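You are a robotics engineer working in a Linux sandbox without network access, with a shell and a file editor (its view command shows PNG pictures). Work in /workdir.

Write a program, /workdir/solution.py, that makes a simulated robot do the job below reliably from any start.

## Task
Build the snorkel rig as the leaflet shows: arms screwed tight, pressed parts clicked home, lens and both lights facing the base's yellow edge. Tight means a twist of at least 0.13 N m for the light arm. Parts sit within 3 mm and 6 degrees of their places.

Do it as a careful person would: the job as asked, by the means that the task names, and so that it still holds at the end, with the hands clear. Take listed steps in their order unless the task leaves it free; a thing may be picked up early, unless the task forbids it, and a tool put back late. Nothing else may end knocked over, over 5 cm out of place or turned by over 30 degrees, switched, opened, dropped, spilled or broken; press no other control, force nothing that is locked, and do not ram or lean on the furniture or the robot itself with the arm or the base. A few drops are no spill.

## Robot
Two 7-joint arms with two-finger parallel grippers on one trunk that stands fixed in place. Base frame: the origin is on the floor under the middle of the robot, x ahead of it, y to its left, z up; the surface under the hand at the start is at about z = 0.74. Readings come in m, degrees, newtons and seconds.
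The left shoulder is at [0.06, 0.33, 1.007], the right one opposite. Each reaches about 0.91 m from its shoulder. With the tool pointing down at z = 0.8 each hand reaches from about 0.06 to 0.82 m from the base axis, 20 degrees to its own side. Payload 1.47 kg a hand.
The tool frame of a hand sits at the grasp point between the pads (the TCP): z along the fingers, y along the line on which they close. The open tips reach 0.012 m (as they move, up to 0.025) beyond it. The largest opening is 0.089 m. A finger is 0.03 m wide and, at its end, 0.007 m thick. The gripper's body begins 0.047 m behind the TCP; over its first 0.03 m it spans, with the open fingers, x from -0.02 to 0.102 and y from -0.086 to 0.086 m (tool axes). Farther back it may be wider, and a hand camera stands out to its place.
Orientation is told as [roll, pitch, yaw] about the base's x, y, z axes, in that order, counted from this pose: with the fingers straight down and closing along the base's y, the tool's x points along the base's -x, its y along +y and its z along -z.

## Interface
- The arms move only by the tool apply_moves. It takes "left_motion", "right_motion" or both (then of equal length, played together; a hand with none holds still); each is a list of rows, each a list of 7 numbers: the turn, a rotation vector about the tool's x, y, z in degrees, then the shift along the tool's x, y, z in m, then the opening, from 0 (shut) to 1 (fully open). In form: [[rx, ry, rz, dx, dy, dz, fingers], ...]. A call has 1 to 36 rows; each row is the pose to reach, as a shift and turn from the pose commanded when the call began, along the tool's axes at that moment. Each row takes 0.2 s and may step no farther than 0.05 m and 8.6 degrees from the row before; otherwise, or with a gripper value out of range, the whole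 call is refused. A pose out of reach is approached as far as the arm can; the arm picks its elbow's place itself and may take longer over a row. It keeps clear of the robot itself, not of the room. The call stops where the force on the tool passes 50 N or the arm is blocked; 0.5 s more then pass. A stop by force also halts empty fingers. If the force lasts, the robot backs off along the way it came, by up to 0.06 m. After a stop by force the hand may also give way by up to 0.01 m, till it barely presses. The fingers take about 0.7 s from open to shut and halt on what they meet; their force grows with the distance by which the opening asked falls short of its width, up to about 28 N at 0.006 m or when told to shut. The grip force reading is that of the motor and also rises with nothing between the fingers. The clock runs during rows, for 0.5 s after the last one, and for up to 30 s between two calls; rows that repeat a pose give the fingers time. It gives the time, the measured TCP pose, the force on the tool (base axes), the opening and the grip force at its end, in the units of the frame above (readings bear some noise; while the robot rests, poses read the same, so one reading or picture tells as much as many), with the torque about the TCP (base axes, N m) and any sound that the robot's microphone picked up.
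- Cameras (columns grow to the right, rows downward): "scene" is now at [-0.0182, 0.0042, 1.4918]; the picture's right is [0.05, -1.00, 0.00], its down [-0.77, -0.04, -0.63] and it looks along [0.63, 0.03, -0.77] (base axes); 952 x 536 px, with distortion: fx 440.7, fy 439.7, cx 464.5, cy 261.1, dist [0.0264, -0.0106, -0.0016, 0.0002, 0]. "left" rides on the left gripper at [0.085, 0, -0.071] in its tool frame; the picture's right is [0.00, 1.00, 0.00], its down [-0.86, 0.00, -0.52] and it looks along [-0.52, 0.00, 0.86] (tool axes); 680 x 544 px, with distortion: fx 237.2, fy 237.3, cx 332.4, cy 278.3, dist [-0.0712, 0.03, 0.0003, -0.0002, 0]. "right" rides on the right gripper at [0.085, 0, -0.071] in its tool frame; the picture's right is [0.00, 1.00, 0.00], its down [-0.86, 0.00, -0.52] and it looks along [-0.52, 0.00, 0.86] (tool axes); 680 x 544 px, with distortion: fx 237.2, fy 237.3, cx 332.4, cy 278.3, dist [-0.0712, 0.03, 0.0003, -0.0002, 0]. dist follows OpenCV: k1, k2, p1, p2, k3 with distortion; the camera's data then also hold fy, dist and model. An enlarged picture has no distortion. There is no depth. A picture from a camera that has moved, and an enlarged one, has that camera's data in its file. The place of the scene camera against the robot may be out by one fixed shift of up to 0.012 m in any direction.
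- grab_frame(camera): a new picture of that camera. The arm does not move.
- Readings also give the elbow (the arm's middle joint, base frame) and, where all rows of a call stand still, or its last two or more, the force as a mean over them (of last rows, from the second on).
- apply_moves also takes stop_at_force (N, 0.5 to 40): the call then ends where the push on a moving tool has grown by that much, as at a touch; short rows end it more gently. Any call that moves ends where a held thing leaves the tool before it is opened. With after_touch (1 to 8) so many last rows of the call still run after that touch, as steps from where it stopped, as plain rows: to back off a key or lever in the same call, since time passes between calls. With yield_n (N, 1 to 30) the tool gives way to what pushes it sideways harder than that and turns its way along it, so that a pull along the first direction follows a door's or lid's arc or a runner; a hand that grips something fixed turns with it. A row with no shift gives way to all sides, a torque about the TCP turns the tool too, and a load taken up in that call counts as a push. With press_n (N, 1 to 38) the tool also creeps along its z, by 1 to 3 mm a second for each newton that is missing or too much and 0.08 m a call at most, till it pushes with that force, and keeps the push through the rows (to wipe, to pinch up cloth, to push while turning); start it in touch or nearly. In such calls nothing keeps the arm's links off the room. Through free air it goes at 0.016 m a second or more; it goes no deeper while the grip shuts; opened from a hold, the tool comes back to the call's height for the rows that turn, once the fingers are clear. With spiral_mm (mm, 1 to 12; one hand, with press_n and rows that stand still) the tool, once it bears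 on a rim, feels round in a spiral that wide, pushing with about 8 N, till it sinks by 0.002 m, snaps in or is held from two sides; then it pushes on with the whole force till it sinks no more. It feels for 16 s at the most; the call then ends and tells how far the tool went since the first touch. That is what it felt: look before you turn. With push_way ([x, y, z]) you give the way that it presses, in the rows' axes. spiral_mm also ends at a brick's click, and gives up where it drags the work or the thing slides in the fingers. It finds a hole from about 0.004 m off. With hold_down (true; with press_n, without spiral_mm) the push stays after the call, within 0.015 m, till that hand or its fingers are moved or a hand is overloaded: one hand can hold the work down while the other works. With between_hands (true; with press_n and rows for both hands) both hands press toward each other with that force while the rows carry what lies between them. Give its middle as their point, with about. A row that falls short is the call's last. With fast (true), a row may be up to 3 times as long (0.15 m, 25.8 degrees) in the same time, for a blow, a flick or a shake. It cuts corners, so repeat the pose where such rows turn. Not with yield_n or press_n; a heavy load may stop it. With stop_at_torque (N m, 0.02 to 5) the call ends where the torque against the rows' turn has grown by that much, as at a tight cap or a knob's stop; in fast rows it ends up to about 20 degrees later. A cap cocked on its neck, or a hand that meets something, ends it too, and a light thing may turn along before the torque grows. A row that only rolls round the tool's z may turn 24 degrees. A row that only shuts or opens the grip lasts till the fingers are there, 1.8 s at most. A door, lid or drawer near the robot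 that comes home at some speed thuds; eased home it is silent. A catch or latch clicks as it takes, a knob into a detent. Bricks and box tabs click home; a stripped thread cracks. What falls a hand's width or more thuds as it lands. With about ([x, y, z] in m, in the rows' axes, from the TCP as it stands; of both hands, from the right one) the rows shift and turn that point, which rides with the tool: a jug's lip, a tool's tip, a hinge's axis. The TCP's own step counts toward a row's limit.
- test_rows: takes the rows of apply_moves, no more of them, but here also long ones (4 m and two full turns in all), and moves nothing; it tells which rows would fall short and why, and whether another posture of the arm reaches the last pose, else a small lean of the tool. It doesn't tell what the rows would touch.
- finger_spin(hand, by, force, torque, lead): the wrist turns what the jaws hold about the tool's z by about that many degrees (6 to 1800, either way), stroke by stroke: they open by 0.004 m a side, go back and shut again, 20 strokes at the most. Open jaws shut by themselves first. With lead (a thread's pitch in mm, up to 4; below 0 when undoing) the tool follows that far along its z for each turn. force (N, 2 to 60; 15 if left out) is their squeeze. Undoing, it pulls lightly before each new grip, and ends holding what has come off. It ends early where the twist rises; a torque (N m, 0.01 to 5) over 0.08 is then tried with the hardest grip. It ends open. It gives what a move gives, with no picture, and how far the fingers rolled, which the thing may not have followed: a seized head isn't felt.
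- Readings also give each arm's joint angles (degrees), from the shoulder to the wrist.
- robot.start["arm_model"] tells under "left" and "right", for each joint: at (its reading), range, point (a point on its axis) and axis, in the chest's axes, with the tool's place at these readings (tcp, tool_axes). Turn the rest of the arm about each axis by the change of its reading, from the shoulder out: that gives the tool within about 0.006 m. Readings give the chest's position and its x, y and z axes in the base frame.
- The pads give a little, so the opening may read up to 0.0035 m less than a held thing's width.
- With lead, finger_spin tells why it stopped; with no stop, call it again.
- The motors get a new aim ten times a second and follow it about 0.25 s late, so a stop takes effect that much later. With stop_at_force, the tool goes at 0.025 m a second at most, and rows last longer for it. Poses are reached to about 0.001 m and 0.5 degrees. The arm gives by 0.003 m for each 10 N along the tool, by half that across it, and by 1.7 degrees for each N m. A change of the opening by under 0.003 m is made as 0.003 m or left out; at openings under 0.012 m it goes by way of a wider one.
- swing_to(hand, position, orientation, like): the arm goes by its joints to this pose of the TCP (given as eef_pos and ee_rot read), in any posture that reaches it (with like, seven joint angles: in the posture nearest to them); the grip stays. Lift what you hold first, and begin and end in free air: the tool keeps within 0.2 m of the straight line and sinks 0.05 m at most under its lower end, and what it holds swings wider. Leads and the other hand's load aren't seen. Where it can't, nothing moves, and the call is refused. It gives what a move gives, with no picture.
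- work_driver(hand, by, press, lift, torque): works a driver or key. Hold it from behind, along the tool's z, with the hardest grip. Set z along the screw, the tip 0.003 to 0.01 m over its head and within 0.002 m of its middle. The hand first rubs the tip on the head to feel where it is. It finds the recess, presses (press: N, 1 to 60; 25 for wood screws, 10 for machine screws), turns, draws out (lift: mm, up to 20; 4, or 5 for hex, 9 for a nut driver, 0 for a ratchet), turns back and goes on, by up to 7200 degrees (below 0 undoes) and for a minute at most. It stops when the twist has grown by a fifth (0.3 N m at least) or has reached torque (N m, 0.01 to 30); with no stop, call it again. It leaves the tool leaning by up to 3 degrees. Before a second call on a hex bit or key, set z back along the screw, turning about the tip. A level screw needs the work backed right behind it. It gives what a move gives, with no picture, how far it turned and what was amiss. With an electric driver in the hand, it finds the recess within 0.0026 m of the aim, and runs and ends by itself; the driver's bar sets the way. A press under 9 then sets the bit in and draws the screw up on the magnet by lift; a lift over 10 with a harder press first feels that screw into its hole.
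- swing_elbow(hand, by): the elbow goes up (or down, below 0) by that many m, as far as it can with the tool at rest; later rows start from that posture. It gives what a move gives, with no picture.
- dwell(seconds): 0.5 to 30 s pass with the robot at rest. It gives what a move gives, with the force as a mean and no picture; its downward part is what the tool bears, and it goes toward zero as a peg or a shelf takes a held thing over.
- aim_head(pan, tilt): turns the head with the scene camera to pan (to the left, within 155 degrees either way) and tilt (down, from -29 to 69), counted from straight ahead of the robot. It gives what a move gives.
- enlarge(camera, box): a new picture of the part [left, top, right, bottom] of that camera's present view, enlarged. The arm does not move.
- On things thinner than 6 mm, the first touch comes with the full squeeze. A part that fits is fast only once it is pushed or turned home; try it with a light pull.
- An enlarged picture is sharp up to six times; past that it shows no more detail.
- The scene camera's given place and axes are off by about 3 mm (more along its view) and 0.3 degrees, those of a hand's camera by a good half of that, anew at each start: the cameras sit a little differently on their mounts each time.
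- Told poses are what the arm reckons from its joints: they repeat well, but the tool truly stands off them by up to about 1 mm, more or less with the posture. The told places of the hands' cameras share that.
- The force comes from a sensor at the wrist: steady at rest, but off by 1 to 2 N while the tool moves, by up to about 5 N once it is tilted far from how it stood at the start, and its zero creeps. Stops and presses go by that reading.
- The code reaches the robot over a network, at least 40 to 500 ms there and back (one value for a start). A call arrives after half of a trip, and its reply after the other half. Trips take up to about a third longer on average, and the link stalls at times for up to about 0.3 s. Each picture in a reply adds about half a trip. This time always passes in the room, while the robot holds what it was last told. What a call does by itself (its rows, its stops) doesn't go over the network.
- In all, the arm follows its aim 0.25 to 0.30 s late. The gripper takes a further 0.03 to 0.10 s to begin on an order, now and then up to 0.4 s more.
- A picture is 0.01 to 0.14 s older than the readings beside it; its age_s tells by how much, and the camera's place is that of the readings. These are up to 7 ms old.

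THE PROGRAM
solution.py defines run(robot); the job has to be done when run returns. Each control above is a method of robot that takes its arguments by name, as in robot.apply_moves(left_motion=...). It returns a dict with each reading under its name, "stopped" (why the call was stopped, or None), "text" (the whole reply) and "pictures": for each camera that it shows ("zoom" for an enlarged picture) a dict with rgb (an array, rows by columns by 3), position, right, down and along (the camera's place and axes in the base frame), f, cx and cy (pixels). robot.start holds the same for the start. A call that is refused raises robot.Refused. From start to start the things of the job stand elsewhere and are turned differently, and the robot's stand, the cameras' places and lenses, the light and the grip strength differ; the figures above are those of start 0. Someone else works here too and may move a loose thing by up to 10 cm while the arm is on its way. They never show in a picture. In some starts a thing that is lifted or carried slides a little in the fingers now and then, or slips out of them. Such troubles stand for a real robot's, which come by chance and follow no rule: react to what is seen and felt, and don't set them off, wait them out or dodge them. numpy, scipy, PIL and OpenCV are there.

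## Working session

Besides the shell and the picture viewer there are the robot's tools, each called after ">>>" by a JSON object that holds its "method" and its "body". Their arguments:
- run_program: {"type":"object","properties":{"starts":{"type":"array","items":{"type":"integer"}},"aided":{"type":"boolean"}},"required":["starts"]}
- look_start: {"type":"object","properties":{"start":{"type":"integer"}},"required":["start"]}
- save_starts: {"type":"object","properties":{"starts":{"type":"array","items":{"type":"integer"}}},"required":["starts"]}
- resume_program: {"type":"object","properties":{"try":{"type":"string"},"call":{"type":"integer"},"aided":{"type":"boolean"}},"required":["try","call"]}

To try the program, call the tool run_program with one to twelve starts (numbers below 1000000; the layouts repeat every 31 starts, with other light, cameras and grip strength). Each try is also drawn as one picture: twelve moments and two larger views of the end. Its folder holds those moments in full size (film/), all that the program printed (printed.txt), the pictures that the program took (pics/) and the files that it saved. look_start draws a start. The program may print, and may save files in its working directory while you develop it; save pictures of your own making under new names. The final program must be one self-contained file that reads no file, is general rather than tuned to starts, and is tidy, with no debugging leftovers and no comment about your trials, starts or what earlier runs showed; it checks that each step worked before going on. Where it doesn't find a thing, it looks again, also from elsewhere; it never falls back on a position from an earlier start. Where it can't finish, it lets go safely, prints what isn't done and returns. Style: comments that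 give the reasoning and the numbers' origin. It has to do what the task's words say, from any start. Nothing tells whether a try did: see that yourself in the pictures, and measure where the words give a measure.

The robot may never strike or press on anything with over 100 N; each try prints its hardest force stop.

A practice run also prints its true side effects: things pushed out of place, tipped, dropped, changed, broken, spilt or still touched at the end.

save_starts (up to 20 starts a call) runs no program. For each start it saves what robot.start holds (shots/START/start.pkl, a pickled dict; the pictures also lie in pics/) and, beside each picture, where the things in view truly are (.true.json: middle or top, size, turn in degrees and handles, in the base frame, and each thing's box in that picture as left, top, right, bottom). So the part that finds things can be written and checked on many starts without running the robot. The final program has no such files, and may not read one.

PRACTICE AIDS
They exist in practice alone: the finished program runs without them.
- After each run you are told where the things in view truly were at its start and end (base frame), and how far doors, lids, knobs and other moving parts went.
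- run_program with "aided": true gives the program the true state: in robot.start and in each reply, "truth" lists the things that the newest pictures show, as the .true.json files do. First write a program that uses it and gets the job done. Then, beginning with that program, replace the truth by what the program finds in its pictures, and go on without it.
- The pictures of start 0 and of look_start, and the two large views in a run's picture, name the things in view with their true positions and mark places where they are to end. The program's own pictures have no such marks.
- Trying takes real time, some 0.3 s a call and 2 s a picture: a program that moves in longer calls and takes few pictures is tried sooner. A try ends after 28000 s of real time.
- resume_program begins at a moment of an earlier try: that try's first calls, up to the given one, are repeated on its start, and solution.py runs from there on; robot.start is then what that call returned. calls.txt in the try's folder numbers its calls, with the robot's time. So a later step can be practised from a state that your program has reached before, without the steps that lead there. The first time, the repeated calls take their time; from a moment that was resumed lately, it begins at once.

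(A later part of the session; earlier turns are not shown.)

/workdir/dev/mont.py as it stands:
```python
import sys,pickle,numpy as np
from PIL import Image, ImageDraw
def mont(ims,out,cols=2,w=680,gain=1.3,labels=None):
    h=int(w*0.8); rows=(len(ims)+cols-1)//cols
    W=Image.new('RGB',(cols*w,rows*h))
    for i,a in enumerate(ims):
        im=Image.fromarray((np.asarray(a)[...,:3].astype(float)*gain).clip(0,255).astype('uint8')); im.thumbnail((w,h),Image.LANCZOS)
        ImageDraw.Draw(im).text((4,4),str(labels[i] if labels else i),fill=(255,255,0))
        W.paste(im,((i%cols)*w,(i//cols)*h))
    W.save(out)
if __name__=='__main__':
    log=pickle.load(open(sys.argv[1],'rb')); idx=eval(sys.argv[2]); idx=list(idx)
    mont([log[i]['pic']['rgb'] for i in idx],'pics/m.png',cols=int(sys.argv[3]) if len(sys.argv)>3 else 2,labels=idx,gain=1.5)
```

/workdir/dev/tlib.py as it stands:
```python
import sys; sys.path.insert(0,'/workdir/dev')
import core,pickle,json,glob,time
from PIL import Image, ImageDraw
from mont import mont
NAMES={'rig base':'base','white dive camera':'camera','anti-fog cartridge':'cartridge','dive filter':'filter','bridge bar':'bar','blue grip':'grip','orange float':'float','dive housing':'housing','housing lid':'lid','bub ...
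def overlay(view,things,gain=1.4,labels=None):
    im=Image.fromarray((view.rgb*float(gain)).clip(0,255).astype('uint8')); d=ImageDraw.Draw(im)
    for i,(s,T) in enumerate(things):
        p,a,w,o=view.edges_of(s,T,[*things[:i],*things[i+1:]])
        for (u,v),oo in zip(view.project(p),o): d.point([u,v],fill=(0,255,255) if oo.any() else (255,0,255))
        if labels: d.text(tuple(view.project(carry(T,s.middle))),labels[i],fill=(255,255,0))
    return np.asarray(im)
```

```bash
cd /workdir && cat src/29_camera.py src/30_hand.py src/40_plan.py
```

```text
# ----------------------------------------------------------------------------------------------
# The cameras
# ----------------------------------------------------------------------------------------------

class Camera:
    """What the head's and the hands' cameras have in common."""

    def __init__(self, robot, name, picture):
        self.robot, self.name = robot, name
        self.whole = View(picture)
        self.table_rgb = table_colour(self.whole)

    def frame(self):
        """The camera as it stands now, to tell what it would show."""
        return self.whole

    def box(self, points):
        """The frame-shaped part of the picture that holds these points, for an enlargement of up to 5."""
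        frame = self.frame()
        uv = np.clip(frame.project(points), 0, frame.size)
        half = np.clip((np.ptp(uv, axis=0) / frame.size).max(), 0.2, 1) * frame.size / 2
        middle = np.clip((uv.min(0) + uv.max(0)) / 2, half, frame.size - half)
        return np.r_[middle - half, middle + half]

    def enlarged(self, box):
        return self.robot.enlarge(camera=self.name, box=[int(round(b)) for b in box])["pictures"]["zoom"]

    def view(self, picture):
        frame = self.frame()
        return View(picture, frame.pose, frame.blockers)

    def look(self, points, margin=0.0):
        """An enlarged view of these points and so much round them."""
        return self.view(self.enlarged(self.box(np.vstack([points + way * margin for way in (X, Y, -X, -Y)]))))

    def finder(self, view, centre):
        """The maps of a close view. Their grain of 1.2 mm is about the width of the parts' finest walls."""
        return Finder(view, self.table_rgb, centre, 1.2 * MM)

    def panorama(self, points):
        """One view of these points at a finer grain than a single picture has, joined from four."""
        box = self.box(points).reshape(2, 2)
        cuts, overlap = np.linspace(*box, 3), 0.03 * (box[1] - box[0])
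        tiles = [[(cuts[i, 0], cuts[j, 1]) - overlap, (cuts[i + 1, 0], cuts[j + 1, 1]) + overlap]
                 for i in (0, 1) for j in (0, 1)]
        pictures = [self.enlarged(np.clip(tile, 0, self.whole.size).ravel()) for tile in tiles]
        f = np.mean([p["f"] for p in pictures])
        corners = np.array([(np.array(corner) - (p["cx"], p["cy"])) / p["f"]
                            for p in pictures for corner in ((0, 0), p["rgb"].shape[1::-1])]) * f
        centre, size = -corners.min(0), tuple(int(n) for n in np.ptp(corners, axis=0))
        rgb = np.zeros((*size[::-1], 3), np.uint8)
        for p in pictures:
            k = f / p["f"]
            warp = np.array([[k, 0, centre[0] - k * p["cx"]], [0, k, centre[1] - k * p["cy"]]])
            cv2.warpAffine(np.ascontiguousarray(p["rgb"]), warp, size, rgb, cv2.INTER_LINEAR, cv2.BORDER_TRANSPARENT)
        return self.view(dict(pictures[0], rgb=rgb, f=f, fy=f, cx=centre[0], cy=centre[1]))


class HandCamera(Camera):
    def __init__(self, hand):
        super().__init__(hand.robot, hand.name, hand.robot.start["pictures"][hand.name])
        self.hand = hand
        # By the robot's description it looks inward by 31.15 degrees.
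        self.on_tool = pose(HAND_EYE, turn(Y, -31.15) @ np.array([Y, -X, Z]).T)

    def frame(self, tool=None):
        tool = self.hand.aim if tool is None else tool
        return self.whole.place(tool @ self.on_tool, [(finger_shape(round(self.hand.opening / MM)), tool)])

    def calibrate(self):
        """Finds how the camera truly sits from its own open fingers, which is what it has to guide.

        The spreads are those told for a hand camera's mount: 0.17 degrees, most shift along its view.
        """
        tool, fingers = self.hand.aim, finger_shape(round(self.hand.opening / MM))
        tips = fingers.rims[fingers.rims[:, 13] > 0, :3]
        views = [self.look(carry(tool, tips[side * tips[:, 1] > 0]), 0.005) for side in (-1, 1)]
        for view in views:
            view.blockers = []
        T, met = fit(views, [(fingers, tool)], stiffness(0.17, (1.1, 1.1, 1.8), views[0].pose[:3, :3]), 4 * MM)
        if met > 0.3:
            self.on_tool = inverse(T) @ tool @ self.on_tool
        return met
# ----------------------------------------------------------------------------------------------
# The hands
# ----------------------------------------------------------------------------------------------

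HANGING = np.diag([-1.0, 1.0, -1.0])  # the tool's axes at roll = pitch = yaw = 0
WIDEST = 0.089
MOST_ROWS = 36
HOME_JOINTS = np.array([-140.0, 55, 145, 127, -30, 100, 35])  # elbow up and out, each joint well inside its range
UPPER_ARM = Shape(lambda s: s.rod(95, (-90, 300)), 30.0)  # from the shoulder, as wide as the head sees it
GIVE = np.array([0.15, 0.15, 0.3]) * MM  # for each newton, along the tool's axes, as the robot's description has it
THREAD_LEAD = 1.25  # mm a turn, as on the posts' 8 mm threads
TWIST = 0.19  # N m: safely over the 0.13 asked for, and under what the pads can hold


class Trouble(Exception):
    """A move didn't do what it should; the table is looked over and the step is taken up again."""


def tool_axes(yaw, lean=(0.0, 0.0)):
    """The tool turned by yaw about the vertical, then leaned by a level rotation vector (degrees)."""
    return Rotation.from_rotvec([*lean, 0], degrees=True).as_matrix() @ turn(UP, yaw) @ HANGING


def yaw_and_lean(T):
    axis = np.cross(-UP, T[:3, 2])
    lean = unit(axis) * np.degrees(np.arctan2(np.linalg.norm(axis), -T[2, 2]))
    return yaw_of(Rotation.from_rotvec(-lean, degrees=True).as_matrix() @ T[:3, :3] @ HANGING), lean[:2]


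class Hand:
    """One arm with its gripper: keeps the readings and turns wanted poses into rows."""

    def __init__(self, robot, name):
        self.robot, self.name = robot, name
        self.side = 1 if name == "left" else -1
        self.shoulder = np.array([0.06, 0.33 * self.side, 1.007])
        self.clicked = False
        self.read(robot.start)
        # The commanded pose. The arm follows it more closely than the readings' noise of 0.3 mm.
        self.aim = self.pose
        self.unloaded = self.force
        self.fingers = 1.0
        self.held = self.hold = None  # the thing in the jaws, and its pose in the tool's frame
        self.width = self.firmness = None  # of that grasp
        # Out to its own side, where neither the hand nor the arm hides the table from the head.
        self.home = pose((0.32, 0.53 * self.side, 1.1), tool_axes(180 + 40 * self.side))
        self.camera = HandCamera(self)

    def read(self, reply):
        def value(key):
            return np.array(reply[f"{self.name}_{key}"], float)
        axes = Rotation.from_euler("xyz", value("ee_rot"), degrees=True).as_matrix() @ HANGING
        self.pose = pose(value("eef_pos"), axes)
        self.force, self.opening, self.joints = value("wrist_force"), float(value("opening")), value("joint angles")
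        self.elbow = value("elbow")
        self.clicked |= bool(re.search("snap|click", str(reply.get("heard"))))
        return reply

    def upper_arm(self):
        return UPPER_ARM, pose(self.shoulder, resting(self.shoulder - self.elbow).T)

    def wrist(self, tcp, along):
        """Where the forearm ends: 0.247 m up the tool and 0.076 m aside, by robot.start["arm_model"]."""
        axle = tcp - 0.247 * along
        inward = self.shoulder - axle
        return axle + 0.076 * unit(inward - along * (inward * along).sum(-1, keepdims=True))

    def effort(self, T, slack=0.0, rolls=True):
        """How awkward tool poses are for this arm: about 0 at ease, 1 near a limit, infinite beyond.

        Upper arm and forearm make 0.648 m; the last joint ends with the camera toward the forearm.
        """
        tcp, along, camera = T[..., :3, 3], T[..., :3, 2], T[..., :3, 0]
        arm = self.wrist(tcp, along) - self.shoulder
        stretch, arm = np.linalg.norm(arm, axis=-1), unit(arm)
        bend = (arm * along).sum(-1)
        roll = np.degrees(np.arccos(np.clip((unit(arm - along * bend[..., None]) * camera).sum(-1), -1, 1))) * rolls
        beyond = (stretch > 0.644 + slack) | (stretch < 0.17 - slack) | (roll > 150)
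        return np.where(beyond, np.inf, np.maximum(0, (stretch - 0.54) / 0.09) ** 2 + (roll / 150) ** 4 + 0.1 * roll / 150)

    def bearing(self, position):
        return np.degrees(np.arctan2(position[1] - self.shoulder[1], position[0] - self.shoulder[0]))

    def roll(self, T):
        """The wrist's turn for a pose, 0 with the camera straight away from the shoulder.

        The last joint ends at 175 degrees either way, so no move may take this through 180.
        """
        return wrapped(yaw_and_lean(T)[0] - self.bearing(T[:3, 3]) - 180)

    def present_roll(self):
        roll = self.roll(self.aim)
        return roll - 360 * np.round((roll - self.side * self.joints[6]) / 360)

    def steps(self, poses, metres=0.048, degrees=8.0):
        """Poses a row apart along straight lines from the present aim through these poses."""
        here, roll, out = self.aim, self.present_roll(), []
        for there in poses:
            lean, next_lean = yaw_and_lean(here)[1], yaw_and_lean(there)[1]
            next_roll = self.roll(there)
            if abs(wrapped(next_roll - roll)) < 25 and abs(roll + wrapped(next_roll - roll)) < 205:
                next_roll = roll + wrapped(next_roll - roll)
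            yaw = roll + self.bearing(here[:3, 3]) + 180
            spin = next_roll + self.bearing(there[:3, 3]) + 180 - yaw
            swing = abs(spin) + np.linalg.norm(next_lean - lean)
            n = int(np.ceil(max(distance(here, there) / metres, swing / degrees, 1)))
            out += [pose(here[:3, 3] + (there[:3, 3] - here[:3, 3]) * t, tool_axes(yaw + spin * t, lean + (next_lean - lean) * t))
                    for t in np.arange(1, n + 1) / n]
            here, roll = there, next_roll
        return out

    def rows(self, poses):
        """Rows for these poses. A turn is counted on past 180 degrees, so that it doesn't go back the long way."""
        rows, last = [], np.zeros(3)
        for move in (inverse(self.aim) @ T for T in poses):
            vector = Rotation.from_matrix(move[:3, :3]).as_rotvec(degrees=True)
            last = min(vector, vector - 360 * unit(vector), key=lambda v: np.linalg.norm(v - last))
            rows.append([*map(float, last), *map(float, move[:3, 3]), self.fingers])
        return rows

    def reaches(self, poses):
        """Whether the arm, from its present posture, could follow these poses to within 8 mm and 3 degrees."""
        poses = poses[::-1][::-(-len(poses) // MOST_ROWS)][::-1]
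        text = self.robot.test_rows(**{f"{self.name}_motion": self.rows(poses)})["text"]
        return all(float(metres) < 0.008 and float(degrees) < 3
                   for metres, degrees in re.findall(r"short by ([\d.]+) m and ([\d.]+) degrees", text))

    def play(self, poses, **options):
        """Plays poses as rows; gives why the arm stopped, or None. Jaws that close right up have lost their part."""
        stopped = None
        for i in range(0, len(poses), MOST_ROWS):
            chunk = poses[i:i + MOST_ROWS]
            stopped = self.read(self.robot.apply_moves(**{f"{self.name}_motion": self.rows(chunk)}, **options))["stopped"]
            self.aim = self.pose if stopped else chunk[-1]
            if self.held and self.opening < 0.5 * self.width:
                thing, self.held = self.held, None
                thing.last = self.pose[:3, 3]
                raise Trouble(f"the {thing.kind.name} slipped out of the hand")
            if stopped:
                break
        return stopped

    def follow(self, poses):
        """Goes through free air by poses a row apart and comes to rest; tells whether it got there.

        An arm that falls short doesn't stop the call, so only the readings tell.
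        """
        for i in range(0, len(poses), MOST_ROWS - 1):
            stretch = poses[i:i + MOST_ROWS - 1]
            for attempt in itertools.count():
                if self.play([*stretch, stretch[-1]]):
                    raise Trouble(f"the {self.name} hand was stopped on its way")
                if distance(self.pose, self.aim) < 2 * MM and angle_between(self.pose, self.aim) < 1.5:
                    break
                self.aim = self.pose
                stretch = self.steps(stretch[-1:])
                if attempt == 2 or len(stretch) > 4:
                    return False
        return True

    def move(self, *poses, metres=0.048):
        if not self.follow(self.steps(poses, metres)):
            raise Trouble(f"the {self.name} arm doesn't reach")

    def feel(self, by, metres=0.002, force=4):
        """Shifts straight by a vector till the hand touches something; tells whether it did.

        A stop comes 0.25 s late, so at 2 mm a row a touch of 4 N peaks at some 12 N.
        """
        start, n = self.aim, max(1, int(np.ceil(np.linalg.norm(by) / metres)))
        stopped = self.play([shifted(start, by * t) for t in np.arange(1, n + 1) / n], stop_at_force=force)
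        if stopped and "row's line" in stopped:
            self.aim = shifted(start, unit(by) * (unit(by) @ (self.pose - start)[:3, 3]))
        return bool(stopped)

    def grope(self, by, metres):
        """As feel, but a touch counts only if it comes again, since the force reading jitters on the move."""
        goal = self.aim[:3, 3] + by
        for attempt in range(4):
            before = self.aim
            if not self.feel(goal - before[:3, 3], 0.002 if attempt % 2 else metres):
                return False
            if attempt and distance(before, self.aim) < 1.2 * MM:
                break
        return True

    def load(self):
        return self.force - self.unloaded

    def bear(self, push):
        """One step toward pushing straight down with this force.

        A plain push would also shove sideways by half as much, since the arm gives unevenly.
        """
        axes = self.aim[:3, :3]
        self.play([shifted(self.aim, axes @ (GIVE * ((self.load() - push * UP) @ axes)))] * 2)

    def set_opening(self, width):
        fingers = float(np.clip(width / WIDEST, 0, 1))
        if fingers != self.fingers or abs(width - self.opening) > 3 * MM:
            self.fingers = fingers
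            self.play([self.aim])

    def swing_home(self):
        """Goes home by the joints, which also undoes a posture that has drifted toward their limits."""
        angles = Rotation.from_matrix(self.home[:3, :3] @ HANGING).as_euler("xyz", degrees=True)
        with contextlib.suppress(self.robot.Refused):
            self.read(self.robot.swing_to(hand=self.name, position=self.home[:3, 3].tolist(),
                                          orientation=angles.tolist(), like=HOME_JOINTS.tolist()))
            self.aim = self.pose
        if distance(self.aim, self.home) > 0.02:
            self.move(self.home)

    def spin(self, degrees):
        """Turns what the jaws hold on its thread by up to so many degrees; tells whether it came tight."""
        reply = self.read(self.robot.finger_spin(hand=self.name, by=degrees, lead=np.copysign(THREAD_LEAD, degrees),
                                                 torque=TWIST))
        self.aim = self.pose
        return "torque" in str(reply["stopped"])
# ----------------------------------------------------------------------------------------------
# Planning: where a hand fits, by which way it gets there, and which grasps take a part home
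# ----------------------------------------------------------------------------------------------

STEEPEST = 56  # degrees of lean; beyond it the wrist comes down among the things on the table
STANDOFF = 0.06  # a hand looks at a part from this far back along its fingers
LIFT = 0.035  # clears the holders' pegs and slot, and the things' own neighbours
JAW_ROOM = 0.018  # the jaws open this much wider than a part to come over it
RELEASE = 0.009  # and this much to let it go
RELAY_COST = 4.0  # of putting a part down and taking it anew, on the scale of Hand.effort


def clearance(hand, T, width, cloud, load=None):
    """The least gap, up to 30 mm, between the cloud or the table and a hand at T with its load."""
    most = 0.03
    local = carry(inverse(T), cloud)
    near = local[(np.abs(local - (0.03, 0, -0.14)) < (0.125, 0.13, 0.2)).all(1)]
    gripper = gripper_shape(round(min(width, WIDEST) / MM))
    gaps = [gripper.gap(near).min(initial=most), carry(T, gripper.hull)[:, 2].min() - TABLE_Z]
    # The elbow rides above the line from the shoulder, so a 75 mm sleeve round that line holds the forearm.
    wrist = hand.wrist(T[:3, 3], T[:3, 2])
    way, high = hand.shoulder - wrist, cloud[cloud[:, 2] > min(wrist[2], hand.shoulder[2]) - 0.11] - wrist
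    along = np.clip(high @ way / (way @ way), 0, 1)[:, None]
    gaps.append(np.linalg.norm(high - along * way, axis=1).min(initial=1.0) - 0.075)
    if load:
        shape, held = load
        local = carry(inverse(held), local)
        near = local[np.linalg.norm(local - shape.middle, axis=1) < shape.radius + most]
        gaps += [shape.gap(near).min(initial=most), carry(T @ held, shape.hull)[:, 2].min() - TABLE_Z]
    return min(gaps)


def backed(T, by):
    return T @ pose((0, 0, -by))


def find_way(hand, goal, cloud):
    """Poses, a row apart, that take a hand to the goal by the lowest way that leaves 20 mm of room.

    Failing that it is the roomiest way, and None if each would come within 4 mm of something.
    """
    start, width, load = hand.aim, hand.opening, hand.held and (hand.held.kind.rough, hand.hold)

    def via(T, z, other=None):
        place = T[:3, 3] if other is None else other
        T = pose((*place[:2], max(z, T[2, 3])), T[:3, :3])
        for _ in range(30):
            if np.isfinite(hand.effort(T, rolls=False)):
                break
            T = shifted(T, 0.01 * unit((hand.shoulder - T[:3, 3]) * (1, 1, 0)))
        return T

    def ways():
        yield [goal]
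        heights = np.arange(min(start[2, 3], goal[2, 3]) + 0.03, 1.2, 0.04)
        for z in heights:
            yield [via(start, z), goal]
            yield [via(goal, z), goal]
            yield [via(start, z), via(goal, z), goal]
        for z, x, y in itertools.product(heights[::2], (0.32, 0.45), (0.2, 0.4, 0.0)):
            yield [via(start, z), via(goal, z, (x, hand.side * y)), via(goal, z), goal]

    ends = [min(0.02, clearance(hand, T, width, cloud, load) - MM) for T in (start, goal)]
    best = (-np.inf, None)
    for corners in ways():
        worst = np.inf
        for T in hand.steps(corners, 0.015, 6.0):
            # Near either end there can be no more room than the end itself has.
            asked = min(0.02, *(room + 0.25 * distance(T, end) for room, end in zip(ends, (start, goal))))
            gap = clearance(hand, T, width, cloud, load) if np.isfinite(hand.effort(T, 0.004, False)) else -1
            worst = min(worst, gap - asked if gap > min(asked, 4 * MM) else -np.inf)
            if worst <= best[0]:
                break
        if worst > best[0]:
            best = (worst, corners)
        if worst >= 0:
            break
    return best[1] and hand.steps(best[1])


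class Route:
    """The cheapest chain of grasps that takes a part from where it is to one of its seats.

    Each link is one hand with one grasp. Between links the part rests on a free spot of the table,
    which lets it change hands, come into easy reach or be turned over by up to twice STEEPEST.
    All poses are first costed by reach alone; only those on the best chain are checked for room,
    and the chain is sought anew till all of it has been checked.

    It gives hand, grasp (the tool in the part's frame), width, start (the part's pose, spun to
    suit), end (where that grasp takes it) and final (whether that is a seat). Without a seat it
    ends on a free spot.
    """

    def __init__(self, bench, hands, thing, seat, holder=None, barred=()):
        kind = self.kind = thing.kind
        self.hands, self.seat, self.cloud = hands, seat, bench.cloud(thing)
        grasps = ([(inverse(holder.hold), holder.width, holder.firmness, 0)] if holder else []) + kind.grasps
        self.tools, self.widths, self.firmness, self.ranks = (np.array(column) for column in zip(*grasps))
        starts = [] if holder else [thing.pose @ same for same in kind.alike]
        seats = [seat.pose(bench) @ spin for spin in kind.spins] if seat else []
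        rests = [T for spot in bench.free_spots(thing) for T in kind.all_yaws(kind.stable, spot, TABLE_Z, 30)]
        groups = [[T @ spin for spin in kind.spins if abs((T @ spin)[2, 1]) < 0.1 or kind.period] for T in rests]
        self.poses = np.array([*starts, *seats, *itertools.chain(*groups)])
        self.first_seat, self.first_rest = len(starts), len(starts) + len(seats)
        self.node = np.repeat(np.arange(len(groups)), [len(group) for group in groups])
        self.cost = self.costs()
        self.checked = np.zeros(self.cost.shape, bool)
        for hand, T in barred:
            self.bar(hand, T)
        self.found = self.solve(holder)

    def costs(self):
        """cost[pose, hand, grasp] from lean, reach, the wrist's turn and the table alone."""
        cost = np.full((len(self.poses), len(self.hands), len(self.tools)), np.inf)
        p, g = np.nonzero(-self.poses[:, 2, :3] @ self.tools[:, :3, 2].T > np.cos(np.radians(STEEPEST)))
        tools = self.poses[p] @ self.tools[g]
        tips = tools[:, 2, 3] + tools[:, 2, 2] * tip_reach(self.widths[g])
        low = tips - 0.015 * np.abs(tools[:, 2, 0]) - (self.widths[g] / 2 + 0.012) * np.abs(tools[:, 2, 1])
        seated = (p >= self.first_seat) & (p < self.first_rest)
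        lean = np.degrees(np.arccos(np.clip(-tools[:, 2, 2], -1, 1)))
        easy = self.seat.lean if self.seat else 1
        # A shallow grip lets a part swivel; a leaning hand is worse at a seat than over the table.
        own = 0.008 / self.firmness[g] + 0.5 * self.ranks[g] + (lean / np.where(seated, easy, 45)) ** 2
        own[(low < TABLE_Z + 1.2 * MM) | seated & ((lean > 1.8 * easy + 3) | (self.firmness[g] < 5 * MM))] = np.inf
        raised = tools.copy()
        raised[:, 2, 3] += np.where(seated, self.seat.travel + 0.02 if self.seat else 0, LIFT)
        for h, hand in enumerate(self.hands):
            cost[p, h, g] = own + np.max([hand.effort(T) for T in (tools, raised, backed(tools, STANDOFF))], 0)
        return cost

    def bar(self, hand, T):
        """Rules out tool poses close to one that failed."""
        tools = self.poses[:, None] @ self.tools
        close = (np.linalg.norm(tools[..., :3, 3] - T[:3, 3], axis=-1) < 0.03) \
            & ((tools[..., :3, :3] * T[:3, :3]).sum((-1, -2)) > 1 + 2 * np.cos(np.radians(22)))
        self.cost[:, self.hands.index(hand)][close] = np.inf

    def crowding(self, p, h, g):
        """What it costs that a hand has little room at this pose; infinite if it has none."""
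        hand, part, width = self.hands[h], self.poses[p], self.widths[g]
        T = part @ self.tools[g]
        own = carry(part, self.kind.cloud)
        if clearance(hand, T, width + RELEASE, own) < 0.5 * MM:
            return np.inf
        if self.first_seat <= p < self.first_rest:
            tests = [(T, width), (T, width + RELEASE), (backed(T, 0.03), width + RELEASE),
                     (shifted(T, self.seat.travel / 2 * UP), width)]
            least, ample = 1.2 * MM, 1.2 * MM
        else:
            if p >= self.first_rest and self.kind.rough.gap(carry(inverse(part), self.cloud)).min() < 0.02:
                return np.inf
            tests = [(backed(T, by), width + JAW_ROOM) for by in (0, 0.025, STANDOFF)] + [(shifted(T, LIFT * UP), width)]
            least, ample = 1.2 * MM, 8 * MM
        gap = np.inf
        for T, opening in tests:
            gap = min(gap, clearance(hand, T, opening, self.cloud))
            if gap < least:
                return np.inf
        return 1.5 * max(0.0, 1 - gap / ample)

    def chain(self, holder):
        """The best chain by the present costs, as (pose, hand, grasp) numbers for each taking and leaving."""
        starts, seats, rests = np.split(self.cost, [self.first_seat, self.first_rest])
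        bounds = np.flatnonzero(np.diff(self.node, prepend=-1))
        nodes = np.minimum.reduceat(rests, bounds) if len(rests) else rests
        taking = starts.min(0, initial=np.inf)
        if holder:
            taking[self.hands.index(holder), 0] = 0.0
        # leaving[k]: the cost from holding the part in some grasp on, with k more rests on the way.
        leaving, onward = [seats.min(0, initial=np.inf)], [None]
        for k in range(4):
            onward.append(RELAY_COST + (nodes + leaving[k]).min((1, 2)) if self.seat or k else np.zeros(len(nodes)))
            leaving.append((nodes + onward[-1][:, None, None]).min(0, initial=np.inf))
            totals = [(taking + cost).min() for cost in leaving]
            if min(totals) < RELAY_COST * (k + 2):
                break
        k = int(np.argmin(totals))
        if not np.isfinite(totals[k]):
            return None
        h, g = np.unravel_index((taking + leaving[k]).argmin(), taking.shape)
        links = [] if holder else [(starts[:, h, g].argmin(), h, g)]
        while k > 0:
            node = (nodes[:, h, g] + onward[k]).argmin()
            rows = self.first_rest + np.flatnonzero(self.node == node)
            links.append((rows[self.cost[rows, h, g].argmin()], h, g))
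            k -= 1
            if not self.seat and k == 0:
                return links
            h, g = np.unravel_index((nodes[node] + leaving[k]).argmin(), taking.shape)
            links.append((rows[self.cost[rows, h, g].argmin()], h, g))
        return [*links, (self.first_seat + seats[:, h, g].argmin(), h, g)]

    def solve(self, holder):
        while links := self.chain(holder):
            unchecked = [link for link in links if not self.checked[link]]
            for link in unchecked:
                self.cost[link] += self.crowding(*link)
                self.checked[link] = True
            if not unchecked:
                p, h, g = links[0 if holder else 1]
                self.hand, self.grasp = self.hands[h], self.tools[g]
                self.width, self.firm = self.widths[g], self.firmness[g]
                self.start, self.end, self.final = self.poses[links[0][0]], self.poses[p], p < self.first_rest
                return True
        return False
```

```bash
cd /workdir && cat dev/trace.py dev/cases.py dev/t_pin.py; cat dev/ov.py | head -40; cat dev/lg
```

```text
# ---- dev tracing (never part of the final file)
import pickle as _pk, time as _tm, traceback as _tb, os as _os
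from PIL import Image as _Im, ImageDraw as _Dr
_LOG=open('log.txt','w'); _S=dict(t=0,n=0,calls=0,b=None,v=0); _os.makedirs('ov',exist_ok=True); _os.makedirs('cases',exist_ok=True)
np.set_printoptions(suppress=True,linewidth=250)
def say(*a): print(f"[{_S['t']:.0f}s c{_S['calls']}]",*a,file=_LOG,flush=True)
def mm(v): return np.round(np.asarray(v)*1e3,1)
def fp(T): return 'None' if T is None else f"{mm(T[:3,3])}y{yaw_of(T):.1f}l{lean_of(T):.1f}"
def ft(T): y,l=yaw_and_lean(T); return f"{mm(T[:3,3]).round().astype(int)}y{y:.0f}l{np.round(l).astype(int)}"
def fd(A,B,about=None): d=offset_from(A,B,B[:3,3] if about is None else about); return f"d{mm(d[3:])}r{np.degrees(d[:3]).round(1)}"
_NAMES={'rig base':'base','white dive camera':'camera','anti-fog cartridge':'cartridge','dive filter':'filter','bridge bar':'bar','blue grip':'grip','orange float':'float','dive housing':'housing','housing lid':'lid','bubble level':'level','light arm':'arm','dive light':'light'}
class _Robot:
    def __init__(s,r): s._r=r
    def __getattr__(s,k):
        f=getattr(s._r,k)
        if k in('start','Refused'): return f
        def g(**kw):
            _S['calls']+=1
            try: r=f(**kw)
            except s._r.Refused as x: say('REFUSED',k,str(x)[:200]); raise
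            _S['text']=r.get('text',''); _S['t']=r.get('clock',_S['t']) or _S['t']
            if 'truth' in r: _S['truth']=r['truth']
            if k in('apply_moves','finger_spin','swing_to','dwell'):
                h=kw.get('hand') or ('left' if 'left_motion' in kw else 'right'); o={a:b for a,b in kw.items() if not a.endswith('_motion') and a not in('position','orientation','like','hand','push_way','stop_at_force')}
                extra={a:b for a,b in r.items() if not a.startswith(('left','right','chest','head','truth','pictures','text','clock','stopped'))}
                st=r['stopped']; st='FORCE' if st and 'as much as was asked' in st and k=='apply_moves' else st
                if o or (st and st!='FORCE') or extra or k=='finger_spin' or _S.get('tool') is not None:
                    at=fd(pose(r[h+'_eef_pos'],_S['tool'][:3,:3]),_S['tool']).split('r')[0] if _S.get('tool') is not None else mm(r[h+'_eef_pos'])
                    say(f"   {k[:5]} {h[0]} {o or ''} {at} F{r[h+'_wrist_force']} Tz{r[h+'_wrist_torque'][2]} w{r[h+'_opening']*1e3:.1f} {st or ''} {extra or ''}")
            return r
        return g
def _draw(view,things,tag,zone=None):
    im=_Im.fromarray((view.rgb*1.4).clip(0,255).astype('uint8')); d=_Dr.Draw(im)
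    for i,(s,T) in enumerate(things):
        p,a,w,o=view.edges_of(s,T,[*things[:i],*things[i+1:]])
        for (u,v),oo in zip(view.project(p),o): d.rectangle([u,v,u+1,v+1] if view.size[0]<900 else [u,v,u,v],fill=(0,255,255) if oo.any() else (255,0,255))
    _S['n']+=1; d.text((4,16),f"{_S['n']} {tag}",fill=(255,255,0)); im.save(f"ov/{_S['n']:03d}_{tag}.jpg",quality=88); return f"#{_S['n']}"
def _pv(v): return dict(png=cv2.imencode('.png',v.rgb)[1],pose=v.pose,f=v.focal[1],c=v.centre)
def _case(tag,b,hand,views,**k):
    _pk.dump(dict(tag=tag,views=[_pv(v) for v in views],things=[(t.kind.name,t.loose,t.seat) for t in b.things],rim=b.rim,truth=_S.get('truth',[]),
        hand=hand and dict(name=hand.name,aim=hand.aim,pose=hand.pose,opening=hand.opening,hold=hand.hold,held=hand.held and b.things.index(hand.held),width=hand.width,rgb=hand.camera.table_rgb,on_tool=hand.camera.on_tool),**k),open(f"cases/{_S['n']:03d}_{tag}.pkl",'wb'))
def _wrap(cls,name,before=None,after=None):
    if not hasattr(cls,name): return
    f=getattr(cls,name)
    def g(self,*a,**k):
        c=before(self,*a) if before else None; err=r=None
        try: r=f(self,*a,**k); return r
        except Trouble as e: err=e; raise
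        finally:
            try: after and after(self,c,r,err,*a)
            except Exception: say('trace error',_tb.format_exc()[-300:])
    setattr(cls,name,g)
def _truth_err(kind,T):
    c=[t for t in _S.get('truth',[]) if _NAMES.get(t['name'])==kind.name]
    if not c or T is None: return ''
    h=carry(T,kind.shape.hull); m=(h.min(0)+h.max(0))/2 if _S.get('bbox') else carry(T,kind.shape.middle); t=min(c,key=lambda t:np.linalg.norm(m-t['centre']))
    return f"err{mm(m-t['centre'])}"+(f"y{wrapped(yaw_of(T)-t['yaw'],kind.period):.0f}" if kind.period and t['tilt']<20 else '')+f"t{t['tilt']}/{lean_of(T):.0f}" if np.linalg.norm(m-t['centre'])<.04 else ''
_sc=Finder.score
def _score(s,kind,T,*a):
    r=_sc(s,kind,T,*a); _S['sc'].append((r[0],T,s.view,r[1])); return r
Finder.score=_score; _S['sc']=[]
_fit=fit
def fit(views,things,known,reach=3*MM,others=(),prior=None,zone=None):
    r=_fit(views,things,known,reach,others,prior,zone); _S['fit']=(views,things,prior,r); _S['mets'].append(r[1]); return r
_S['mets']=[]
def _reset(x=None): _S['sc']=[]; _S['mets']=[]; return x
def _a_pin(s,c,r,e,finder,thing,radius):
    k,T=thing.kind,thing.pose; h=_S['hand']
    say('LOW inspect' if r<.62 else 'inspect',k.name,h.name[0],fp(T) if radius>.02 else '',fd(T,c,carry(c,k.shape.middle)),round(r,2),f'n{len(thing.views)}',_truth_err(k,T),_draw(finder.view,[(k.shape,T)],'in_'+k.name))
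    _case('in_'+k.name,s,h,[finder.view],index=s.things.index(thing),before=c,T=T)
def _a_hold(s,c,r,e,hand,*a):
    k=hand.held.kind; T=hand.aim@hand.hold; sc=[x[0] for x in _S['sc']]; vs=_S['fit'][0]
    say('SLID hold' if r else 'hold',k.name,f'w{hand.opening*1e3:.1f}',fd(hand.hold,c,np.array([0,0,.019])),np.round([sc[0],max(sc[1:])] if len(sc)>1 else sc,2),_truth_err(k,T),e or '',_draw(vs[0],[(k.shape,T)],'hold_'+k.name))
    _case('hold_'+k.name,s.bench,hand,vs,before=c)
def _a_rig(s,c,r,e,vs,others):
    b=s.bench; m=_S['mets']; say('LOW rig' if max(m)<.5 else 'rig',fd(b.base.pose,c),f'met{max(m):.2f}/{len(m)}',_truth_err(b.base.kind,b.base.pose),e or '',_draw(vs[0],[b.base.body,*b.riders(b.base,b.base.pose),*others],'rig')); _S['wide']=vs
def _a_sight(s,c,r,e,hand,seat):
    if e: return
    vs,th,nom,(T,met)=_S['fit']; rc=seat.receiver.thing if seat.receiver else s.bench.base
    say('LOW mouth' if met<.45 else 'mouth',rc.kind.name,fd(T,nom,seat.zone(s.bench)[0].mean(0)),f'met{met:.2f}',*[_draw(v,[(rc.kind.shape,T),(hand.held.kind.shape,hand.aim@hand.hold)]+s.bench.bodies(rc),'mouth_'+seat.kind.name) for v in vs])
    _case('sight_'+seat.kind.name,s.bench,hand,_S['wide'],zone=seat.zone(s.bench),receiver=s.bench.things.index(rc))
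def _a_verify(s,c,r,e,hand,thing,seat,felt=False):
    k=thing.kind; sc,T,v,ins=_S['sc'][0]
    if thing.loose is not None: T=thing.loose
    say('verify' if seat.thing and sc>.5 else 'LOW verify',k.name,'seated' if seat.thing else 'loose' if thing.loose is not None else 'absent',fd(inverse(s.bench.base.pose)@T,seat.place,carry(seat.place,k.shape.middle)),np.round([sc,max(x[0] for x in _S['sc']),ins],2),_truth_err(k,T),e or '',_draw(v,[(k.shape,T)],'ver_'+k.name))
    _case('ver_'+k.name,s.bench,hand,[v],index=s.bench.things.index(thing),T=T)
def _a_route(s,c,r,e,bench,hands,thing,seat,holder=None,*a):
    L=_S.get('links')
    if holder and s.found and len(L)==1: return
    say('route' if s.found and len(L)==2 and seat else 'ROUTE',thing.kind.name,'held' if holder else '',f'{_tm.process_time()-c:.1f}s',' '.join(f"{hands[h].name[0]}{lean_of(s.poses[p]@s.tools[g]@pose(rotation=HANGING)):.0f}({s.cost[p,h,g]:.1f})d{1e3*s.firmness[g]:.0f}w{s.widths[g]*1e3:.0f}" for p,h,g in L) if s.found else 'NONE')
def _a_seek(s,c,r,e,finder,things,rounds):
    if not things or _S.get('pin'): return
    out=[]
    for t,b in zip(things,c[1]):
        sc=finder.rating(t.kind,t.pose,s.bodies(t)) if t.pose is not None else 0
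        if len(things)<8 or sc<.65: out.append(f"{t.kind.name}:{sc:.2f}"+('' if len(things)>=8 or t.pose is None else ' kept' if t.pose is b else f' {fp(t.pose)}'+('' if b is None else f' moved{distance(b,t.pose)*1e3:.0f}')+' '+_truth_err(t.kind,t.pose)))
    say('SEEK','far' if rounds is FROM_AFAR else 'near',f'{_tm.process_time()-c[0]:.0f}s',*out,_draw(finder.view,s.bodies(),'survey'))
    _case('survey',s,None,[finder.view],missing=[s.things.index(t) for t in things])
def _tool(T): _S['tool']=T
def _set(k,v): _S[k]=v
_wrap(Builder,'inspect',lambda s,h,*a:_set('hand',h))
_wrap(Bench,'pin_down',lambda s,f,t,*a:(_set('pin',1),_reset(t.pose))[1],lambda *a:(_set('pin',0),_a_pin(*a)))
_wrap(Builder,'measure_hold',lambda s,h,*a:_reset(h.hold),_a_hold)
_wrap(Builder,'locate_rig',lambda s,*a:_reset(s.bench.base.pose),_a_rig)
_wrap(Builder,'sight',None,_a_sight)
_wrap(Builder,'verify',lambda *a:_reset(),_a_verify)
_wrap(Builder,'drive',lambda s,h,seat,level:_tool(pose((*h.aim[:2,3],level),h.aim[:3,:3])),lambda s,c,r,e,*a:(_tool(None),r is False and say('STUCK')))
_wrap(Builder,'let_go',lambda *a:_tool(None))
_wrap(Builder,'hunt',lambda s,t,*a:say('HUNT',t.kind.name))
_wrap(Builder,'fill',lambda s,seat:say('=====',seat.kind.name,mm(seat.place[:3,3]),f'cpu{_tm.process_time():.0f}'),lambda s,c,r,e,seat:(_tool(None),e and say('TROUBLE',e)))
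_wrap(Builder,'travel',lambda s,*a:_S['t'],lambda s,c,r,e,h,goal,*a:say('go' if r else 'NOGO',h.name[0],ft(goal),f"{_S['t']-c:.0f}s",'' if r else f"q{h.joints.round().astype(int)} at {ft(h.pose)} {e or ''}"))
_wrap(Hand,'reaches',None,lambda s,c,r,e,*a:r or say('UNREACH',_S.get('text','')[:300]))
_wrap(Hand,'follow',None,lambda s,c,r,e,poses:r is False and say('SHORT',s.name[0],ft(s.pose),'for',ft(poses[-1]),s.joints.round().astype(int)))
_wrap(Hand,'swing_home',lambda s:(s.joints,_S['t']),lambda s,c,r,e:say('swing',s.name[0],c[0].round().astype(int),s.joints.round().astype(int),f"{_S['t']-c[1]:.0f}s",e or ''))
_wrap(Builder,'set_up',None,lambda s,c,r,e:say('set up',e or '',*[t.kind.name+_truth_err(t.kind,t.pose)[3:].split(']')[0] for t in s.bench.placed() if _truth_err(t.kind,t.pose)]))
_wrap(Route,'chain',None,lambda s,c,r,e,*a:_set('links',r))
_wrap(Route,'__init__',lambda *a:_tm.process_time(),_a_route)
_wrap(Bench,'seek',lambda s,f,things,*a:(_tm.process_time(),[t.pose for t in things]),_a_seek)
_wrap(HandCamera,'calibrate',lambda s:s.on_tool,lambda s,c,r,e,*a:say('mount',s.name,fd(s.on_tool,c),round(r,2)))
_run=run
def run(robot):
    try: _run(_Robot(robot))
    except Exception: say('EXC',_tb.format_exc()); print('EXC',_tb.format_exc()[-200:])
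    say('END',f'cpu{_tm.process_time():.0f}')
exec(open('/workdir/dev/tlib.py').read()); exec(core.source('40'))
np.set_printoptions(suppress=True,linewidth=200,precision=2)
def load_view(d,hand=None):
    P=d['pose']; v=View(dict(rgb=cv2.imdecode(d['png'],1),position=P[:3,3],right=P[:3,0],down=P[:3,1],along=P[:3,2],f=d['f'],cx=d['c'][0],cy=d['c'][1]))
    if hand: v.blockers=[(finger_shape(round(hand['opening']/MM)),hand['aim'])]
    return v
def load_case(f):
    c=pickle.load(open(f,'rb')); c['views']=[load_view(v,c['hand']) for v in c['views']]; b=Bench(); b.rim=c['rim']
    for t,(n,l,s) in zip(b.things,c['things']): t.loose,t.seat=l,s
    c['bench']=b; return c
def truth_of(c,name,near):
    ts=[t for t in c['truth'] if NAMES.get(t['name'])==name]
    t=min(ts,key=lambda t:np.linalg.norm(np.array(t['centre'])-near)) if ts else None
    return t if t and np.linalg.norm(np.array(t['centre'])-near)<.03 else None
exec(open('/workdir/dev/cases.py').read().replace("source('40')","source('28')"))
for run_ in sys.argv[1:]:
    prev=None
    for f_ in sorted(glob.glob(f'runs/{run_}/cases/*_in_*.pkl')):
        c=load_case(f_); b=c['bench']; t=b.things[c['index']]; v=c['views'][0]; n=int(f_.split('/')[-1][:3])
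        second=prev and prev[0]==c['index'] and prev[1]==n-1
        t.lay(prev[2] if second else c['before'],prev[3] if second else [])
        t0=time.time(); r=b.pin_down(Finder(v,c['hand']['rgb'],t.middle,1.2*MM),t,.008 if second else .025); prev=(c['index'],n,t.pose,t.views)
        tr=truth_of(c,t.kind.name,t.middle); h=carry(t.pose,t.kind.shape.hull); m=(h.min(0)+h.max(0))/2 if t.kind.name=='light' else t.middle
        d=offset_from(t.pose,t.kind.nearest_alike(c['T'],t.pose),t.middle)
        if r<.7 or np.linalg.norm(d[3:])>1e-3 or np.linalg.norm(d[:3])>.03 or time.time()-t0>4:
            print(f_[5:],f'{time.time()-t0:.1f}s r{r:.2f} n{len(t.views)} vs old',(d[3:]*1e3).round(1),np.degrees(d[:3]).round(),'err',tr and (((m-tr['centre'])*1e3).round(1),tr['tilt'],round(lean_of(t.pose))),flush=True)
import sys,glob; sys.path.insert(0,'/workdir/dev')
from mont import *
run=sys.argv[1]; idx=list(eval(sys.argv[2])) if ',' in sys.argv[2] or 'range' in sys.argv[2] else [int(sys.argv[2])]
fs=[glob.glob(f'runs/{run}/ov/{i:03d}_*')[0] for i in idx]
cols=int(sys.argv[3]) if len(sys.argv)>3 else 2
mont([Image.open(f) for f in fs],'pics/m.png',cols=cols,w=min(680,1500//cols) if cols>1 else 1400,gain=1.0,labels=['']*len(fs))
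#!/bin/bash
# lg RUN
grep -v "text: \[\]" /workdir/runs/$1/log.txt | grep -v "route.*held.* [lr][0-9]*([0-9.]*)d[0-9]*w[0-9]*$" | sed 's/stopped in row [0-9]* ([a-z]* hand)://; s/; the commanded.*//; s/  */ /g; s/\[ /[/g; s/\. / /g; s/\.\]/]/g; s/-0\([] ]\)/0\1/g; s/^\[\([0-9]*\)s c\([0-9]*\)\]/\1c\2/' | cut -c1-${W:-220}
```

```bash
cd /workdir && W=260 dev/lg 016_start34 | grep -n -B14 -A6 "stopped on its way" | head -70
```

```text
260-928c482 go r [386 159 1034]y-124l[0 0] 3s 
261-928c485 hold float w45.6 d[0 0 0.2]r[-0.7 -0.1 0 ] [0.87] err[1.1 -0.1 1.5]t1/1 #111
262-928c485 rig d[-1 -1.2 0.3]r[0.3 0 0.4] met0.67/7 err[-0.2 -0.9 0.1]y-1t0/0 #112
263-928c485 mouth arm d[0.4 0.5 -0.1]r[-0.1 0 0 ] met0.81 #113
264-940c487 apply r d[-0.2 0.2 29.2] F[0.0, -0.3, -0.3] Tz0.0 w45.6 
265-944c488 apply r d[0 0.7 0.8] F[0.0, -0.4, 0.3] Tz0.0 w45.6 FORCE 
266-947c491 verify float seated d[-0.3 0.3 -0.2]r[0.3 0 0 ] [0.93 0.93 0.75] err[0.2 -0.8 -0.2]t0/0 #114
267-947c491 ===== float [-100 0 162] cpu147
268-951c493 ROUTE float 0.1s l40(2.6)d16w46 l40(1.3)d16w46 l0(0.3)d30w46 l0(0.3)d30w46
269-957c496 go l [873 398 823]y-180l[0 -40] 6s 
270-957c497 inspect float l [923.7 394.7 740.9]y-0.0l0.3 d[-0.7 -3.4 0.9]r[0 -0.4 0 ] 0.85 n1 err[0.6 -1.3 0.9]t0/0 #115
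271-962c501 inspect float l d[-0.4 0.8 0.9]r[0.1 0.1 0 ] 0.77 n2 err[0.2 -0.4 1.8]t0/0 #116
272-967c504 ROUTE float held 0.1s l40(1.3)d16w46 l0(0.3)d30w46 l0(0.3)d30w46
273-978c506 apply l [393.1 7.6 808.4] F[0.4, -0.3, -0.4] Tz0.03 w45.6 the arm was blocked (hand on something outside)
274:978c506 NOGO l [391 9 802]y135l[-28 -28] 11s q[-39 34 73 143 -132 22 102] at [393 8 808]y135l[-28 -28] the left hand was stopped on its way
275:978c506 TROUBLE the left hand was stopped on its way
276-978c506 ===== float [-100 0 162] cpu153
277-980c508 apply l [395.1 5.3 809 ] F[0.6, 0.1, -0.4] Tz-0.01 w45.6 the arm was blocked (hand on something outside)
278:980c508 NOGO l [391 9 802]y135l[-28 -28] 1s q[-39 36 73 143 -134 23 103] at [395 5 809]y135l[-29 -29] the left hand was stopped on its way
279:980c508 TROUBLE the left hand was stopped on its way
280-980c508 ===== float [-100 0 162] cpu154
281-981c510 apply l [395.1 6.8 807 ] F[0.4, -0.2, -0.5] Tz0.02 w45.6 {'the left wrist leant on something, up to 54 N': '', 'hardest press of base, trunk or arm so far': '53 N', 'stops so far': 2}
282-982c511 apply l [385.4 8.2 799.8] F[0.5, -0.1, -0.5] Tz0.02 w45.6 {'the left wrist leant on something, up to 48 N': '', 'hardest press of base, trunk or arm so far': '53 N', 'stops so far': 2}
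283-983c512 apply l [386.9 10.4 799.2] F[0.7, -0.1, -0.3] Tz0.01 w45.6 {'the left wrist leant on something, up to 33 N': '', 'hardest press of base, trunk or arm so far': '53 N', 'stops so far': 2}
284-983c512 SHORT l [387 10 799]y135l[-28 -28] for [391 9 802]y135l[-28 -28] [-38 36 72 144 -133 23 102]
285-983c512 NOGO l [391 9 802]y135l[-28 -28] 3s q[-38 36 72 144 -133 23 102] at [387 10 799]y135l[-28 -28] 
286-984c514 apply l [387.7 3.5 800 ] F[0.4, 0.0, -0.6] Tz0.01 w45.6 the arm was blocked (hand on something outside)
287:984c514 NOGO l [393 -288 802]y120l[-35 -20] 1s q[-36 36 71 143 -131 24 101] at [388 4 800]y135l[-28 -28] the left hand was stopped on its way
288:984c514 TROUBLE the left hand was stopped on its way
289-984c514 ===== float [-100 0 162] cpu154
290-985c516 apply l [380.6 -35.8 806.5] F[0.4, -0.1, -0.2] Tz0.01 w45.6 the arm was blocked (hand on something outside)
291:985c516 NOGO l [393 -288 802]y120l[-35 -20] 1s q[-29 38 70 140 -128 25 99] at [381 -36 806]y131l[-30 -27] the left hand was stopped on its way
292:985c516 TROUBLE the left hand was stopped on its way
293-985c516 ===== float [-100 0 162] cpu154
294-987c518 apply l [396.5 -287.1 800.1] F[0.2, -0.1, -0.6] Tz0.04 w45.6 {'the left wrist leant on something, up to 30 N': '', 'hardest press of base, trunk or arm so far': '55 N', 'stops so far': 4}
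295-988c519 apply l [393.8 -288.5 802.2] F[0.5, 0.0, -0.7] Tz0.01 w45.6 {'hardest press of base, trunk or arm so far': '55 N', 'stops so far': 4}
296-988c519 go l [393 -288 802]y120l[-35 -20] 3s 
297-988c520 hold float w45.6 d[0.4 0 0 ]r[0 -0.7 0 ] [0.78 0.79] err[-0.8 -1.3 1.2]t0/1 #117
298-990c521 apply l [394.1 -288.3 796.8] F[0.5, 0.1, -0.6] Tz0.0 w45.6 {'hardest press of base, trunk or arm so far': '55 N', 'stops so far': 4}
```

```bash
cd /workdir && ls runs/016_start34 runs/016_start34/film | head -40; cat runs/016_start34/printed.txt | tail -20; grep -n -i "leant\|blocked" runs/*/log.txt | cut -c1-200 | head -20; ls dev
```

```text
runs/016_start34:
calls.txt
cases
film
film.png
log.txt
ov
pics
printed.txt
solution.py

runs/016_start34/film:
00_0s.png
01_48s.png
02_90s.png
03_139s.png
04_199s.png
05_279s.png
06_349s.png
07_492s.png
08_680s.png
09_951s.png
10_1114s.png
11_1275s.png
The snorkel rig is built.
runs/016_start34/log.txt:273:[978s c506]    apply l  [393.1   7.6 808.4] F[0.4, -0.3, -0.4] Tz0.03 w45.6 stopped in row 26 (left hand): the arm was blocked (hand on something outside); the commanded p
runs/016_start34/log.txt:277:[980s c508]    apply l  [395.1   5.3 809. ] F[0.6, 0.1, -0.4] Tz-0.01 w45.6 stopped in row 2 (left hand): the arm was blocked (hand on something outside); the commanded po
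runs/016_start34/log.txt:281:[981s c510]    apply l  [395.1   6.8 807. ] F[0.4, -0.2, -0.5] Tz0.02 w45.6  {'the left wrist leant on something, up to 54 N': '', 'hardest press of base, trunk or arm so 
runs/016_start34/log.txt:282:[982s c511]    apply l  [385.4   8.2 799.8] F[0.5, -0.1, -0.5] Tz0.02 w45.6  {'the left wrist leant on something, up to 48 N': '', 'hardest press of base, trunk or arm so 
runs/016_start34/log.txt:283:[983s c512]    apply l  [386.9  10.4 799.2] F[0.7, -0.1, -0.3] Tz0.01 w45.6  {'the left wrist leant on something, up to 33 N': '', 'hardest press of base, trunk or arm so 
runs/016_start34/log.txt:286:[984s c514]    apply l  [387.7   3.5 800. ] F[0.4, 0.0, -0.6] Tz0.01 w45.6 stopped in row 2 (left hand): the arm was blocked (hand on something outside); the commanded pos
runs/016_start34/log.txt:290:[985s c516]    apply l  [380.6 -35.8 806.5] F[0.4, -0.1, -0.2] Tz0.01 w45.6 stopped in row 3 (left hand): the arm was blocked (hand on something outside); the commanded po
runs/016_start34/log.txt:294:[987s c518]    apply l  [ 396.5 -287.1  800.1] F[0.2, -0.1, -0.6] Tz0.04 w45.6  {'the left wrist leant on something, up to 30 N': '', 'hardest press of base, trunk or arm 
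bund2.py
bundle.py
cases.py
col.pkl
col2.py
colplot.py
colstat.py
core.py
ed.py
exp1.py
exp2.py
exp3.py
exp_common.py
fit1.pkl
fit1.py
fit2.pkl
fit2.py
fit3.py
fit4.py
fitfinger.py
furn.py
lg
lib0.py
mk
mkexp.py
models.py
mont.py
names.py
nt
ortho.py
ov.py
pmodels.py
reach0.py
reach1.py
t_cal.py
t_dbg.py
t_find.py
t_mock.py
t_pin.py
t_plan.py
t_seek.py
t_survey.py
tlib.py
trace.py
x_grip.py
```

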